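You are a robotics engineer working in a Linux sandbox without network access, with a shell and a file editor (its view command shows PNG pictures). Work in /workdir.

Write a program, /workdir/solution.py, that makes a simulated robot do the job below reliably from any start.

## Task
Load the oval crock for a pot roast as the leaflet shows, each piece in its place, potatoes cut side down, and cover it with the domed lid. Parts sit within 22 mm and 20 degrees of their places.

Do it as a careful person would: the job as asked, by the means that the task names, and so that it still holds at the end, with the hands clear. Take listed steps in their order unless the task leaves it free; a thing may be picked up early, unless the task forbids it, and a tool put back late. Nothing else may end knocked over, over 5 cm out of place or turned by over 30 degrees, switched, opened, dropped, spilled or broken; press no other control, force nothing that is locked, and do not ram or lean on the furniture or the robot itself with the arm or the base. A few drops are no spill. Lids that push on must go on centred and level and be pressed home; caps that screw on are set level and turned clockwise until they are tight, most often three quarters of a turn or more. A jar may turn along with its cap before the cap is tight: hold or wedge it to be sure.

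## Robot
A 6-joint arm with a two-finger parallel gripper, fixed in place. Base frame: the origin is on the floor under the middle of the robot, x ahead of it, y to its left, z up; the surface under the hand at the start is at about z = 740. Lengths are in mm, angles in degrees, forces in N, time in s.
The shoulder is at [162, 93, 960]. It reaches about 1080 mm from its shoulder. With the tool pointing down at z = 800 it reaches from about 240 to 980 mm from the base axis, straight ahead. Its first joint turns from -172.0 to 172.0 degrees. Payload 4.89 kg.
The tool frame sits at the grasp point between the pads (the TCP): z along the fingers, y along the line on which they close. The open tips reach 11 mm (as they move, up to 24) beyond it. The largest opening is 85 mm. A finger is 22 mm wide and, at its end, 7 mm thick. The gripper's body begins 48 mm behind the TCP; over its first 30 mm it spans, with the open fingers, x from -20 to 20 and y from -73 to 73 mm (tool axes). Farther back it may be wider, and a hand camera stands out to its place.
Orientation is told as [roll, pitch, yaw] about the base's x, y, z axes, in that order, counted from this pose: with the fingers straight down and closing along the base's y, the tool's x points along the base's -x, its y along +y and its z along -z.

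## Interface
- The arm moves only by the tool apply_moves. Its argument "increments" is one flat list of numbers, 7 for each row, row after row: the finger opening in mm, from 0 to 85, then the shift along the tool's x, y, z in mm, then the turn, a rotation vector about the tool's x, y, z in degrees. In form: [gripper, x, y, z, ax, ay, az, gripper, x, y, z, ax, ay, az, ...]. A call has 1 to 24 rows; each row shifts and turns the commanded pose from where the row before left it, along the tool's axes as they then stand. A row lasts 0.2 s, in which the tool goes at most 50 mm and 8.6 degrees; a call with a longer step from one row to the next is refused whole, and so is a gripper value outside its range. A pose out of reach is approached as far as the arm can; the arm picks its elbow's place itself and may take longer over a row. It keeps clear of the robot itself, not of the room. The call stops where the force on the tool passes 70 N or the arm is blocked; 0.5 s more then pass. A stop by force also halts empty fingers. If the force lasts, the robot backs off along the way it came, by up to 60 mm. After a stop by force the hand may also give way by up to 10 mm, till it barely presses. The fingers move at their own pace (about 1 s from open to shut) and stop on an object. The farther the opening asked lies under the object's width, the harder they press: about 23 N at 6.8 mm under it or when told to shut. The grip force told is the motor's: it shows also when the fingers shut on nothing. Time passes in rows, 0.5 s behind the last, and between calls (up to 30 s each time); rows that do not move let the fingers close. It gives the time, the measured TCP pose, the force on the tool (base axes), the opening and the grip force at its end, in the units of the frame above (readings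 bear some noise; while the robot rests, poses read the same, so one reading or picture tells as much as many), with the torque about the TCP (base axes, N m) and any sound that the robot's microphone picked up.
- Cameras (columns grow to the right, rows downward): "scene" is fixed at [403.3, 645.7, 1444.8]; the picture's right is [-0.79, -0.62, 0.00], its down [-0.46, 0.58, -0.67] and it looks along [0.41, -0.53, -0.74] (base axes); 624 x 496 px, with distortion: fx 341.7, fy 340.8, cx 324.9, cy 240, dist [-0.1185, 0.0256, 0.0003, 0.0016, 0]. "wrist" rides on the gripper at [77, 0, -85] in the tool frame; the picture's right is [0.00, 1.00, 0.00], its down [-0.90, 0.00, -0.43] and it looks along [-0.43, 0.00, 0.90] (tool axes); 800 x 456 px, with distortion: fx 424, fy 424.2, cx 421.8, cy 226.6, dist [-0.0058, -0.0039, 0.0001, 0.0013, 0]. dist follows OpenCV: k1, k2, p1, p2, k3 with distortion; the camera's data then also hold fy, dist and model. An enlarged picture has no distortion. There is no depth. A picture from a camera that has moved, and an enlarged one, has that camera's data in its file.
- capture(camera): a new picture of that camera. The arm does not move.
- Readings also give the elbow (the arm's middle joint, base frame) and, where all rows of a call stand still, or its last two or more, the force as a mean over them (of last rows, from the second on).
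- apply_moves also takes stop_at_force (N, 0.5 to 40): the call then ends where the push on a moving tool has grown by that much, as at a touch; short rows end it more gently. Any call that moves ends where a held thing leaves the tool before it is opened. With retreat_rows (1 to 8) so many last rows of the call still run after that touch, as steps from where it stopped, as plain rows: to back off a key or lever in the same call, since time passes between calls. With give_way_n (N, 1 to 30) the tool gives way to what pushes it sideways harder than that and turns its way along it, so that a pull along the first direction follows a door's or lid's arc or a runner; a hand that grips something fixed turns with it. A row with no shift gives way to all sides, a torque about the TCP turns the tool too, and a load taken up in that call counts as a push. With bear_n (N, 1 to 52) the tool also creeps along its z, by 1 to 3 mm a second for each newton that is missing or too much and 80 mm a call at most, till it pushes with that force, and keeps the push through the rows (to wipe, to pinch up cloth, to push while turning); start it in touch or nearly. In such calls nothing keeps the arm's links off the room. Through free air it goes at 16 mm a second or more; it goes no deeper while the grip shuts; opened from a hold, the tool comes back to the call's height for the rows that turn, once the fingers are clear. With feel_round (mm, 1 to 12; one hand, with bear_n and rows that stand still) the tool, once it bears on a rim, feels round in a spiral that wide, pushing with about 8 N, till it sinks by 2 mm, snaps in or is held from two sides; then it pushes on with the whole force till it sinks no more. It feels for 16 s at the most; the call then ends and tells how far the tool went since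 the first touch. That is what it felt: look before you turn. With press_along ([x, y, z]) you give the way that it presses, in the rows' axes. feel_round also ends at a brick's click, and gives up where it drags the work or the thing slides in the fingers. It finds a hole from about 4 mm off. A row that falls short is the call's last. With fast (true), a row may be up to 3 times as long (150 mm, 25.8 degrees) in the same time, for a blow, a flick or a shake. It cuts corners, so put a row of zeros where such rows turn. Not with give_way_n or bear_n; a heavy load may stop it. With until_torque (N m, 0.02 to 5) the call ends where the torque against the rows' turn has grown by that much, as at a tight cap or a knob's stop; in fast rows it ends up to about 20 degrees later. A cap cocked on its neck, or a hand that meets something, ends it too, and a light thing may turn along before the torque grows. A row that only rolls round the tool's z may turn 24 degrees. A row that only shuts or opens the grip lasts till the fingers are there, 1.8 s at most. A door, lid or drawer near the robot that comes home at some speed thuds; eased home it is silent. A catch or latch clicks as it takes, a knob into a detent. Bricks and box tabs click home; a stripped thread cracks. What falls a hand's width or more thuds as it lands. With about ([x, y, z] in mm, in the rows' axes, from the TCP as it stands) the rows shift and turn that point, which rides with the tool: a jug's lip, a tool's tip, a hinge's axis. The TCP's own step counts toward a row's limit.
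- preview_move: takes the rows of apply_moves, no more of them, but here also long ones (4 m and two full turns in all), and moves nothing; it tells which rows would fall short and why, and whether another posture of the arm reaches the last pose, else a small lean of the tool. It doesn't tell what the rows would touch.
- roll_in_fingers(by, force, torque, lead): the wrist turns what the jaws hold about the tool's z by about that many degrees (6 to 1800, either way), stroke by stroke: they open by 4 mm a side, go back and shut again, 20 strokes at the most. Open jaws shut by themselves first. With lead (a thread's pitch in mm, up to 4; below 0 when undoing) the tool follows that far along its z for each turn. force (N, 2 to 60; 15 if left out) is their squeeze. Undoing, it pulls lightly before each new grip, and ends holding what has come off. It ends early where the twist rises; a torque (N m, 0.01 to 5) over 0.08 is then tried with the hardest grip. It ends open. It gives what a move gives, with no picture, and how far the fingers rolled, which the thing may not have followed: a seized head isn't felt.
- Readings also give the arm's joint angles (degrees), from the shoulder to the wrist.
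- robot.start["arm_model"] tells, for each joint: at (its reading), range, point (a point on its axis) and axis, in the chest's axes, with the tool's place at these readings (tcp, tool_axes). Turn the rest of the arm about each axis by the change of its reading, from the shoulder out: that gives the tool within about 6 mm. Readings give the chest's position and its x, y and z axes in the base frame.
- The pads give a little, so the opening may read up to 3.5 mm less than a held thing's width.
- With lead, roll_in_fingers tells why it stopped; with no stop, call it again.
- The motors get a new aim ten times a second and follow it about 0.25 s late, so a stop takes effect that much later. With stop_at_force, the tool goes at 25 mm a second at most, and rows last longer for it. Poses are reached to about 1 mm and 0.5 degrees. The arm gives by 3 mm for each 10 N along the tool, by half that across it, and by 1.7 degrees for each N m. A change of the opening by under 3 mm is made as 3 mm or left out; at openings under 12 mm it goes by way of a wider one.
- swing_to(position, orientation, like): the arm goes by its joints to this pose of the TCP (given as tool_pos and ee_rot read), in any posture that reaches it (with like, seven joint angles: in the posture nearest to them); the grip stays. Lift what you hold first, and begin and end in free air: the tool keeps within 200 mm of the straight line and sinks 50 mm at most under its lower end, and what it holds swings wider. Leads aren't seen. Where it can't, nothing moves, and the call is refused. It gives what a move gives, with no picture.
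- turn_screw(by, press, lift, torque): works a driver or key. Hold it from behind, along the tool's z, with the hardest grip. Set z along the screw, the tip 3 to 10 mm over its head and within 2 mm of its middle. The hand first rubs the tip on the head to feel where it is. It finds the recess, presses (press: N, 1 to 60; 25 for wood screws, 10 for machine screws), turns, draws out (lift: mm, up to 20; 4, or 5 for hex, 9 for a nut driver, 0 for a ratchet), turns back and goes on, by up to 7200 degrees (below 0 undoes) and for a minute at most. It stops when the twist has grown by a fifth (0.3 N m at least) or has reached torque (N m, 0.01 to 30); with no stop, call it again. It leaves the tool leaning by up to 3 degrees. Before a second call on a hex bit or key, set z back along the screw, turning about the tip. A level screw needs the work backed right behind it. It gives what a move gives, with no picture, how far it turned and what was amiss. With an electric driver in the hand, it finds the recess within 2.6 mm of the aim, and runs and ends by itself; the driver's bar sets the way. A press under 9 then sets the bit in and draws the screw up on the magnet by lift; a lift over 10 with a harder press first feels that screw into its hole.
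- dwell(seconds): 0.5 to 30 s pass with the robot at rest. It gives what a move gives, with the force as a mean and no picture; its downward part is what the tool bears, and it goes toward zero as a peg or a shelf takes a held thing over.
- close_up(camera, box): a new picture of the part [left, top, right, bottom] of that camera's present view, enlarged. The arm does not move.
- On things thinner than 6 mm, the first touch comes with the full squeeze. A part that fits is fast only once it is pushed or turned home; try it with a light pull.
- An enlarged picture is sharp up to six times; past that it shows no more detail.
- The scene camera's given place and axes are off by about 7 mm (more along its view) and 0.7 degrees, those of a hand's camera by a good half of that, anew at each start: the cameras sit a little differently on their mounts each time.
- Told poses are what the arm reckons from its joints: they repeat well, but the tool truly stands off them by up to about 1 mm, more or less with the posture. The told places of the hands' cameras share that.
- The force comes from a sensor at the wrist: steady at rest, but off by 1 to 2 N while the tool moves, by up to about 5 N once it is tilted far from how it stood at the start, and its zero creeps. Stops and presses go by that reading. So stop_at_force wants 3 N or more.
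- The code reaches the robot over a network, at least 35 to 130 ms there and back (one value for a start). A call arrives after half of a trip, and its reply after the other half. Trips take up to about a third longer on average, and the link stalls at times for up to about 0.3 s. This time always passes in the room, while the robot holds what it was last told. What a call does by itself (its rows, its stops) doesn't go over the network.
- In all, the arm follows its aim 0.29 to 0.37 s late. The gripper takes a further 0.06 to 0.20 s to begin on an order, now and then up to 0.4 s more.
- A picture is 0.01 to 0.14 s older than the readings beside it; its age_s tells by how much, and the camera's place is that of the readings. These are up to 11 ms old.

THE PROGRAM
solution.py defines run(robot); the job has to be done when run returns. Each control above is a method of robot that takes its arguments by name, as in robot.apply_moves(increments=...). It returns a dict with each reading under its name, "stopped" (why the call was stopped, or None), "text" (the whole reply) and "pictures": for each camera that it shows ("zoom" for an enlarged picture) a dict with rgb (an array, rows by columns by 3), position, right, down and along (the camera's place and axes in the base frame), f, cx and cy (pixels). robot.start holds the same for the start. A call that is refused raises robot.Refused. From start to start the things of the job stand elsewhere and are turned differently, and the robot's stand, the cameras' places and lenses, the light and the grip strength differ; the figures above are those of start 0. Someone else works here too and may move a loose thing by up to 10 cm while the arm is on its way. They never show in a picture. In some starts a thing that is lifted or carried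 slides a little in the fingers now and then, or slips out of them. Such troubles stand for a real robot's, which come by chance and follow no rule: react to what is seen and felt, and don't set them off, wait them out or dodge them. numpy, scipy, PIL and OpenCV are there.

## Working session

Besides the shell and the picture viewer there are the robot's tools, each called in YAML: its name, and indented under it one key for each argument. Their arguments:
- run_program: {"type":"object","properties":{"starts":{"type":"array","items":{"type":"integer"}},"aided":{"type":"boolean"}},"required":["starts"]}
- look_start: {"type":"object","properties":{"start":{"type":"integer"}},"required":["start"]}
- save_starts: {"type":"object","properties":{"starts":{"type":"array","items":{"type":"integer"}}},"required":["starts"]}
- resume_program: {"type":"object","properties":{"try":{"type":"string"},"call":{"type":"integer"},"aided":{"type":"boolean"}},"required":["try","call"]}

Start 0 reads:
time: 0.0
tool_pos: [546.4, -336.8, 1090.3]
ee_rot: [0.0, 0.0, 0.0]
wrist_force: [0.0, 0.0, 0.0]
ft_torque: [0.0, 0.0, 0.0]
finger_gap: 85.1
gripper_force: 0.0
joint angles: [-47.8, 11.8, 0.0, 84.7, 96.5, 90.0, -47.8]
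elbow: [123.0, -59.0, 1376.0]
chest position: [0.1, -0.1, 960.1]
chest axes: [[1.0, 0.0004, 0.0], [-0.0004, 1.0, 0.0], [0.0, 0.0, 1.0]]
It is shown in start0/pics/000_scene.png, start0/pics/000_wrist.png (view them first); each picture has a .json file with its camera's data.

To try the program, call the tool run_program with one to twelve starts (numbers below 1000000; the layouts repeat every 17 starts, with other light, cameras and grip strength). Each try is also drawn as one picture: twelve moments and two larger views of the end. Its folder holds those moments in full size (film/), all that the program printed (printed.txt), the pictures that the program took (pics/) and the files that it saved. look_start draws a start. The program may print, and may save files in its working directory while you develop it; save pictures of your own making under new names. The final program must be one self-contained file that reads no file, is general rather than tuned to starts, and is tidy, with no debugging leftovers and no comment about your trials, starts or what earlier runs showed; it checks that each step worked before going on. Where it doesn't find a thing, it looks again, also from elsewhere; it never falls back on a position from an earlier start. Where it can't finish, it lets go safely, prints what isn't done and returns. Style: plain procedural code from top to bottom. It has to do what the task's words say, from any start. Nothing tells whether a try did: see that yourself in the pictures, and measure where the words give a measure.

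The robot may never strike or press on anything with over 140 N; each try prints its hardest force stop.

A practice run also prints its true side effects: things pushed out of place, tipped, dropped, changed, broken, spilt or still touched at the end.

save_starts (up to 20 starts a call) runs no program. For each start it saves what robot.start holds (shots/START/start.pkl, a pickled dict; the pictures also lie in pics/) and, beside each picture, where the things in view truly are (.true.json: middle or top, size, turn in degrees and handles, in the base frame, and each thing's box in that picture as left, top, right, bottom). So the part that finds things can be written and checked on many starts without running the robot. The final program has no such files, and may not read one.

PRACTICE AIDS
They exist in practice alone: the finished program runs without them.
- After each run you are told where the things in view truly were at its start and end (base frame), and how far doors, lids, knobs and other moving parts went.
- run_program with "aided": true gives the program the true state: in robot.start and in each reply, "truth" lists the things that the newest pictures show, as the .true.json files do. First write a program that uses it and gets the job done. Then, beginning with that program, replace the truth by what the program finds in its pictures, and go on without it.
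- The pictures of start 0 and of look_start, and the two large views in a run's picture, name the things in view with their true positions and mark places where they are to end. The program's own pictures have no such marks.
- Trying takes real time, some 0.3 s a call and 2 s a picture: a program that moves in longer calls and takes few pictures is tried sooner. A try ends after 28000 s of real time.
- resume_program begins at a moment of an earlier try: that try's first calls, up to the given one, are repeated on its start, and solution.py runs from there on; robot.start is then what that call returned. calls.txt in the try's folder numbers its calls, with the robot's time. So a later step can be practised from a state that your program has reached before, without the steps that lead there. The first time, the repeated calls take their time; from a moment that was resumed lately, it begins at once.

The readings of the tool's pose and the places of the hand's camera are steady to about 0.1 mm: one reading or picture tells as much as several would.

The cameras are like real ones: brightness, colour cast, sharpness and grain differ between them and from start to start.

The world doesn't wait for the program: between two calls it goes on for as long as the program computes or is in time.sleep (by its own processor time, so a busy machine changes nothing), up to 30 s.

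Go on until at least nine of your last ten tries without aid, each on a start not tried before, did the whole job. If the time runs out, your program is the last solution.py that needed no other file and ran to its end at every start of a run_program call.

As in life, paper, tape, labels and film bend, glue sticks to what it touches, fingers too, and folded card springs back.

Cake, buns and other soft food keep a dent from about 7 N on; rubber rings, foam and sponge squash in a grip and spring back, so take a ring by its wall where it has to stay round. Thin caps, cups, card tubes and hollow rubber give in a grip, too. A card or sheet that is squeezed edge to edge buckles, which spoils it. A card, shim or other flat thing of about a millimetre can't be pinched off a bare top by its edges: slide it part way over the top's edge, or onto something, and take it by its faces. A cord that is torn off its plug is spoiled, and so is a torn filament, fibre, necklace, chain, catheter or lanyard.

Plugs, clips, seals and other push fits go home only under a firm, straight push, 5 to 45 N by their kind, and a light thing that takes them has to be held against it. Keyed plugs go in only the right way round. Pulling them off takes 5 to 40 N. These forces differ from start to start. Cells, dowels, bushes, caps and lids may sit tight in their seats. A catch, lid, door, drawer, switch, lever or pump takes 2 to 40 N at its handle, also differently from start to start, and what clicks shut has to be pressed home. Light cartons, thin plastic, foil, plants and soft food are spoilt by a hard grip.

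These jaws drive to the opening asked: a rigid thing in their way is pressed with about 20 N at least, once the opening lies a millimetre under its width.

```bash
cd /workdir; ls -laR . | head -50; cat start0/pics/*.json
```

```text
.:
total 16
drwxr-xr-x  4 agent agent 4096 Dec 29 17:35 .
drwxr-xr-x 22 root  root  4096 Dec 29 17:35 ..
drwxr-xr-x  2 agent agent 4096 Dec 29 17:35 pics
drwxr-xr-x  3 agent agent 4096 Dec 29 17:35 start0

./pics:
total 8
drwxr-xr-x 2 agent agent 4096 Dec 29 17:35 .
drwxr-xr-x 4 agent agent 4096 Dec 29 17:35 ..

./start0:
total 12
drwxr-xr-x 3 agent agent 4096 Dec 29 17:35 .
drwxr-xr-x 4 agent agent 4096 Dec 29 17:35 ..
drwxr-xr-x 2 agent agent 4096 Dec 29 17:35 pics

./start0/pics:
total 908
drwxr-xr-x 2 agent agent   4096 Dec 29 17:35 .
drwxr-xr-x 3 agent agent   4096 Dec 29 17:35 ..
-rw-r--r-- 1 agent agent    275 Jan  1  1970 000_scene.json
-rw-r--r-- 1 agent agent 429484 Jan  1  1970 000_scene.png
-rw-r--r-- 1 agent agent    274 Jan  1  1970 000_wrist.json
-rw-r--r-- 1 agent agent 483072 Jan  1  1970 000_wrist.png
{"position": [403.3, 645.7, 1444.8], "right": [-0.7871, -0.6169, 0.0], "down": [-0.4583, 0.5847, -0.6694], "along": [0.4129, -0.5269, -0.7429], "f": 341.7, "cx": 324.9, "cy": 240.0, "fy": 340.8, "dist": [-0.1185, 0.0256, 0.0003, 0.0016, 0], "model": "radial", "age_s": 0.037}{"position": [468.9, -336.8, 1174.8], "right": [-0.001, 1.0, -0.0008], "down": [0.9023, 0.0012, 0.4313], "along": [0.4313, -0.0003, -0.9023], "f": 424.0, "cx": 421.8, "cy": 226.6, "fy": 424.2, "dist": [-0.0058, -0.0039, 0.0001, 0.0013, 0], "model": "radial", "age_s": 0.031}
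```

View /workdir/start0/pics/000_scene.png

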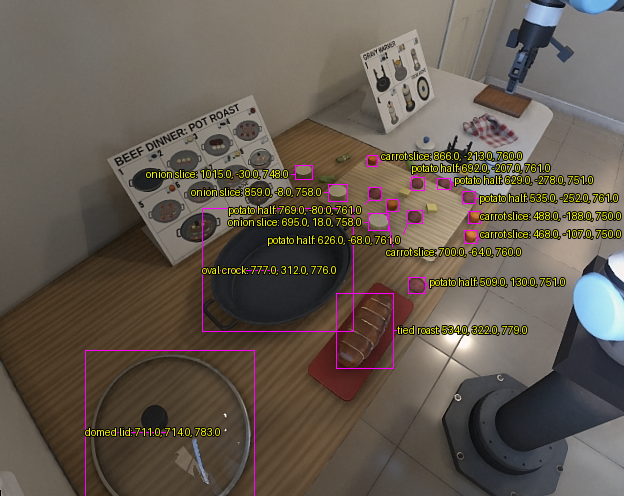

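View /workdir/start0/pics/000_wrist.png

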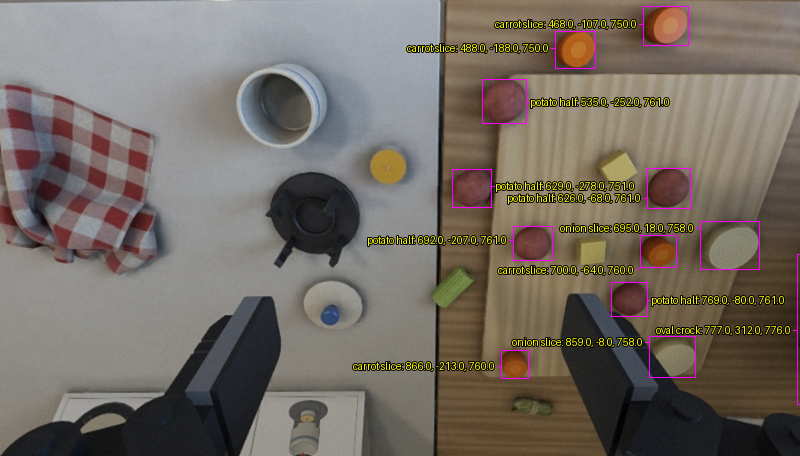

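save_starts:
  starts: [0,1,2,3,4,5,6,7,8,9,10,11,12,13,14,15,16]

```text
shots/0: start.pkl, pics/000_scene.true.json, pics/000_wrist.true.json
shots/1: start.pkl, pics/000_scene.true.json, pics/000_wrist.true.json
shots/2: start.pkl, pics/000_scene.true.json, pics/000_wrist.true.json
shots/3: start.pkl, pics/000_scene.true.json, pics/000_wrist.true.json
shots/4: start.pkl, pics/000_scene.true.json, pics/000_wrist.true.json
shots/5: start.pkl, pics/000_scene.true.json, pics/000_wrist.true.json
shots/6: start.pkl, pics/000_scene.true.json, pics/000_wrist.true.json
shots/7: start.pkl, pics/000_scene.true.json, pics/000_wrist.true.json
shots/8: start.pkl, pics/000_scene.true.json, pics/000_wrist.true.json
shots/9: start.pkl, pics/000_scene.true.json, pics/000_wrist.true.json
shots/10: start.pkl, pics/000_scene.true.json, pics/000_wrist.true.json
shots/11: start.pkl, pics/000_scene.true.json, pics/000_wrist.true.json
shots/12: start.pkl, pics/000_scene.true.json, pics/000_wrist.true.json
shots/13: start.pkl, pics/000_scene.true.json, pics/000_wrist.true.json
shots/14: start.pkl, pics/000_scene.true.json, pics/000_wrist.true.json
shots/15: start.pkl, pics/000_scene.true.json, pics/000_wrist.true.json
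shots/16: start.pkl, pics/000_scene.true.json, pics/000_wrist.true.json
```

look_start:
  start: 1

```text
time: 0.0
tool_pos: [526.9, 191.6, 1027.8]
ee_rot: [0.0, 0.0, 0.0]
wrist_force: [0.0, 0.0, 0.0]
ft_torque: [0.0, 0.0, 0.0]
finger_gap: 85.1
gripper_force: 0.0
joint angles: [6.9, 1.6, 0.0, 105.5, 107.1, 90.0, 6.9]
elbow: [71.0, 8.0, 1385.0]
chest position: [-0.1, 0.1, 960.0]
chest axes: [[1.0, 0.0, 0.0], [0.0, 1.0, 0.0], [0.0, 0.0, 1.0]]
pictures: runs/002_start1/pics/000_scene.png, runs/002_start1/pics/000_wrist.png
```

```bash
cd /workdir; cat shots/0/pics/000_scene.true.json; echo; cat shots/0/pics/000_wrist.true.json; echo; ls shots/0/pics; python3 -c "
import pickle
s=pickle.load(open('shots/0/start.pkl','rb'))
for k,v in s.items():
    if k=='pictures':
        for c,p in v.items(): print(c,{a:(b.shape if hasattr(b,'shape') and a=='rgb' else b) for a,b in p.items()})
    else: print(k,repr(v))
"; nproc; free -g; python3 -V; pip list 2>/dev/null
```

```text
{"time_s": 0.0, "things": [{"name": "oval crock", "centre": [777.0, 312.0, 776.0], "size": [426.0, 298.0, 72.0], "yaw": -93.0, "tilt": 0, "foot_top_z": [740.0, 812.0], "box": [202, 208, 353, 331]}, {"name": "tied roast", "centre": [534.0, 322.0, 779.0], "size": [180.0, 67.0, 58.0], "yaw": -85.0, "tilt": 0, "foot_top_z": [750.0, 808.0], "box": [336, 293, 393, 368]}, {"name": "domed lid", "centre": [711.0, 714.0, 783.0], "size": [277.0, 332.0, 87.0], "yaw": -84.0, "tilt": 0, "foot_top_z": [740.0, 827.0], "box": [85, 350, 254, 516]}, {"name": "onion slice", "centre": [859.0, -8.0, 758.0], "size": [55.0, 55.0, 16.0], "yaw": -100.0, "tilt": 0, "foot_top_z": [750.0, 766.0], "box": [328, 184, 347, 201]}, {"name": "onion slice", "centre": [695.0, 18.0, 758.0], "size": [55.0, 55.0, 16.0], "yaw": -95.0, "tilt": 0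, "foot_top_z": [750.0, 766.0], "box": [368, 213, 388, 230]}, {"name": "onion slice", "centre": [1015.0, -30.0, 748.0], "size": [55.0, 55.0, 16.0], "yaw": -99.0, "tilt": 0, "foot_top_z": [740.0, 756.0], "box": [295, 165, 312, 179]}, {"name": "potato half", "centre": [629.0, -278.0, 751.0], "size": [41.0, 41.0, 23.0], "yaw": -153.0, "tilt": 0, "foot_top_z": [740.0, 763.0], "box": [437, 178, 450, 189]}, {"name": "potato half", "centre": [509.0, 130.0, 751.0], "size": [41.0, 41.0, 23.0], "yaw": 77.0, "tilt": 0, "foot_top_z": [740.0, 763.0], "box": [408, 277, 425, 293]}, {"name": "potato half", "centre": [769.0, -80.0, 761.0], "size": [41.0, 41.0, 23.0], "yaw": 97.0, "tilt": 0, "foot_top_z": [750.0, 773.0], "box": [368, 187, 381, 200]}, {"name": "potato half", "centre": [535.0, -252.0, 761.0], "size": [41.0, 41.0, 23.0], "yaw": -146.0, "tilt": 0, "foot_top_z": [750.0, 773.0], "box": [462, 191, 475, 203]}, {"name": "potato half", "centre": [692.0, -207.0, 761.0], "size": [41.0, 41.0, 23.0], "yaw": 17.0, "tilt": 0, "foot_top_z": [750.0, 773.0], "box": [411, 177, 424, 190]}, {"name": "potato half", "centre": [626.0, -68.0, 761.0], "size": [41.0, 41.0, 23.0], "yaw": -89.0, "tilt": 0, "foot_top_z": [750.0, 773.0], "box": [407, 210, 422, 223]}, {"name": "carrot slice", "centre": [468.0, -107.0, 750.0], "size": [31.0, 31.0, 20.0], "yaw": 24.0, "tilt": 0, "foot_top_z": [740.0, 760.0], "box": [464, 230, 477, 243]}, {"name": "carrot slice", "centre": [488.0, -188.0, 750.0], "size": [31.0, 31.0, 20.0], "yaw": -67.0, "tilt": 0, "foot_top_z": [740.0, 760.0], "box": [468, 211, 480, 223]}, {"name": "carrot slice", "centre": [866.0, -213.0, 760.0], "size": [31.0, 31.0, 20.0], "yaw": 173.0, "tilt": 0, "foot_top_z": [750.0, 770.0], "box": [367, 155, 377, 166]}, {"name": "carrot slice", "centre":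 [700.0, -64.0, 760.0], "size": [31.0, 31.0, 20.0], "yaw": -91.0, "tilt": 0, "foot_top_z": [750.0, 770.0], "box": [386, 199, 398, 211]}]}
{"time_s": 0.0, "things": [{"name": "oval crock", "centre": [777.0, 312.0, 776.0], "size": [426.0, 298.0, 72.0], "yaw": -93.0, "tilt": 0, "foot_top_z": [740.0, 812.0], "box": [797, 254, 853, 404]}, {"name": "tied roast", "centre": [534.0, 322.0, 779.0], "size": [180.0, 67.0, 58.0], "yaw": -85.0, "tilt": 0, "foot_top_z": [750.0, 808.0]}, {"name": "domed lid", "centre": [711.0, 714.0, 783.0], "size": [277.0, 332.0, 87.0], "yaw": -84.0, "tilt": 0, "foot_top_z": [740.0, 827.0]}, {"name": "onion slice", "centre": [859.0, -8.0, 758.0], "size": [55.0, 55.0, 16.0], "yaw": -100.0, "tilt": 0, "foot_top_z": [750.0, 766.0], "box": [649, 336, 695, 377]}, {"name": "onion slice", "centre": [695.0, 18.0, 758.0], "size": [55.0, 55.0, 16.0], "yaw": -95.0, "tilt": 0, "foot_top_z": [750.0, 766.0], "box": [700, 221, 759, 269]}, {"name": "onion slice", "centre": [1015.0, -30.0, 748.0], "size": [55.0, 55.0, 16.0], "yaw": -99.0, "tilt": 0, "foot_top_z": [740.0, 756.0]}, {"name": "potato half", "centre": [629.0, -278.0, 751.0], "size": [41.0, 41.0, 23.0], "yaw": -153.0, "tilt": 0, "foot_top_z": [740.0, 763.0], "box": [452, 169, 491, 207]}, {"name": "potato half", "centre": [509.0, 130.0, 751.0], "size": [41.0, 41.0, 23.0], "yaw": 77.0, "tilt": 0, "foot_top_z": [740.0, 763.0]}, {"name": "potato half", "centre": [769.0, -80.0, 761.0], "size": [41.0, 41.0, 23.0], "yaw": 97.0, "tilt": 0, "foot_top_z": [750.0, 773.0], "box": [611, 282, 647, 316]}, {"name": "potato half", "centre": [535.0, -252.0, 761.0], "size": [41.0, 41.0, 23.0], "yaw": -146.0, "tilt": 0, "foot_top_z": [750.0, 773.0], "box": [482, 79, 526, 123]}, {"name": "potato half", "centre": [692.0, -207.0,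 761.0], "size": [41.0, 41.0, 23.0], "yaw": 17.0, "tilt": 0, "foot_top_z": [750.0, 773.0], "box": [513, 226, 552, 260]}, {"name": "potato half", "centre": [626.0, -68.0, 761.0], "size": [41.0, 41.0, 23.0], "yaw": -89.0, "tilt": 0, "foot_top_z": [750.0, 773.0], "box": [647, 168, 690, 208]}, {"name": "carrot slice", "centre": [468.0, -107.0, 750.0], "size": [31.0, 31.0, 20.0], "yaw": 24.0, "tilt": 0, "foot_top_z": [740.0, 760.0], "box": [643, 6, 688, 45]}, {"name": "carrot slice", "centre": [488.0, -188.0, 750.0], "size": [31.0, 31.0, 20.0], "yaw": -67.0, "tilt": 0, "foot_top_z": [740.0, 760.0], "box": [555, 31, 595, 68]}, {"name": "carrot slice", "centre": [866.0, -213.0, 760.0], "size": [31.0, 31.0, 20.0], "yaw": 173.0, "tilt": 0, "foot_top_z": [750.0, 770.0], "box": [501, 350, 528, 378]}, {"name": "carrot slice", "centre": [700.0, -64.0, 760.0], "size": [31.0, 31.0, 20.0], "yaw": -91.0, "tilt": 0, "foot_top_z": [750.0, 770.0], "box": [640, 235, 676, 267]}]}
000_scene.json
000_scene.png
000_scene.true.json
000_wrist.json
000_wrist.png
000_wrist.true.json
stopped None
text 'time: 0.0\ntool_pos: [546.4, -336.8, 1090.3]\nee_rot: [0.0, 0.0, 0.0]\nwrist_force: [0.0, 0.0, 0.0]\nft_torque: [0.0, 0.0, 0.0]\nfinger_gap: 85.1\ngripper_force: 0.0\njoint angles: [-47.8, 11.8, 0.0, 84.7, 96.5, 90.0, -47.8]\nelbow: [123.0, -59.0, 1376.0]\nchest position: [0.1, -0.1, 960.1]\nchest axes: [[1.0, 0.0004, 0.0], [-0.0004, 1.0, 0.0], [0.0, 0.0, 1.0]]'
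time 0.0
tool_pos [546.4, -336.8, 1090.3]
ee_rot [0.0, 0.0, 0.0]
wrist_force [0.0, 0.0, 0.0]
ft_torque [0.0, 0.0, 0.0]
finger_gap 85.1
gripper_force 0.0
joint angles [-47.8, 11.8, 0.0, 84.7, 96.5, 90.0, -47.8]
elbow [123.0, -59.0, 1376.0]
chest position [0.1, -0.1, 960.1]
chest axes [[1.0, 0.0004, 0.0], [-0.0004, 1.0, 0.0], [0.0, 0.0, 1.0]]
scene {'position': array([ 403.3,  645.7, 1444.8]), 'right': array([-0.7871, -0.6169,  0.    ]), 'down': array([-0.4583,  0.5847, -0.6694]), 'along': array([ 0.4129, -0.5269, -0.7429]), 'f': 341.7, 'cx': 324.9, 'cy': 240.0, 'fy': 340.8, 'dist': array([-0.1185,  0.0256,  0.0003,  0.0016,  0.    ]), 'model': 'radial', 'age_s': 0.037, 'rgb': (496, 624, 3)}
wrist {'position': array([ 468.9, -336.8, 1174.8]), 'right': array([-1.e-03,  1.e+00, -8.e-04]), 'down': array([0.9023, 0.0012, 0.4313]), 'along': array([ 4.313e-01, -3.000e-04, -9.023e-01]), 'f': 424.0, 'cx': 421.8, 'cy': 226.6, 'fy': 424.2, 'dist': array([-0.0058, -0.0039,  0.0001,  0.0013,  0.    ]), 'model': 'radial', 'age_s': 0.031, 'rgb': (456, 800, 3)}
arm_model {'at': [-47.81, 11.76, 0.0, 84.69, 96.47, 89.99, -47.82], 'range': [[-170.0, 170.0], [-95.0, 112.0], [0.0, 0.0], [2.0, 164.0], [-66.0, 273.0], [-170.0, 170.0], [-175.0, 175.0]], 'point': [[60.0, 0.0, 0.0], [162.3, 92.7, 0.0], [162.3, 92.7, 0.0], [123.3, -59.5, 416.1], [384.9, -348.1, 372.1], [479.0, -262.8, 372.1], [546.2, -336.9, 272.2]], 'axis': [[0.0, 0.0, 1.0], [0.741, 0.6716, 0.0], [0.0, 0.0, 0.0], [0.741, 0.6716, 0.0], [-0.741, -0.6716, 0.0], [-0.6716, 0.741, -0.0005], [0.0005, -0.0003, -1.0]], 'slides': [False, False, False, False, False, False, False], 'tcp': [546.3, -337.0, 130.1], 'tool_axes': [[-1.0, -0.0002, -0.0005], [-0.0002, 1.0, -0.0003], [0.0005, -0.0003, -1.0]]}
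2
               total        used        free      shared  buff/cache   available
Mem:               3           0           3           0           0           3
Swap:              0           0           0
Python 3.13.15
```

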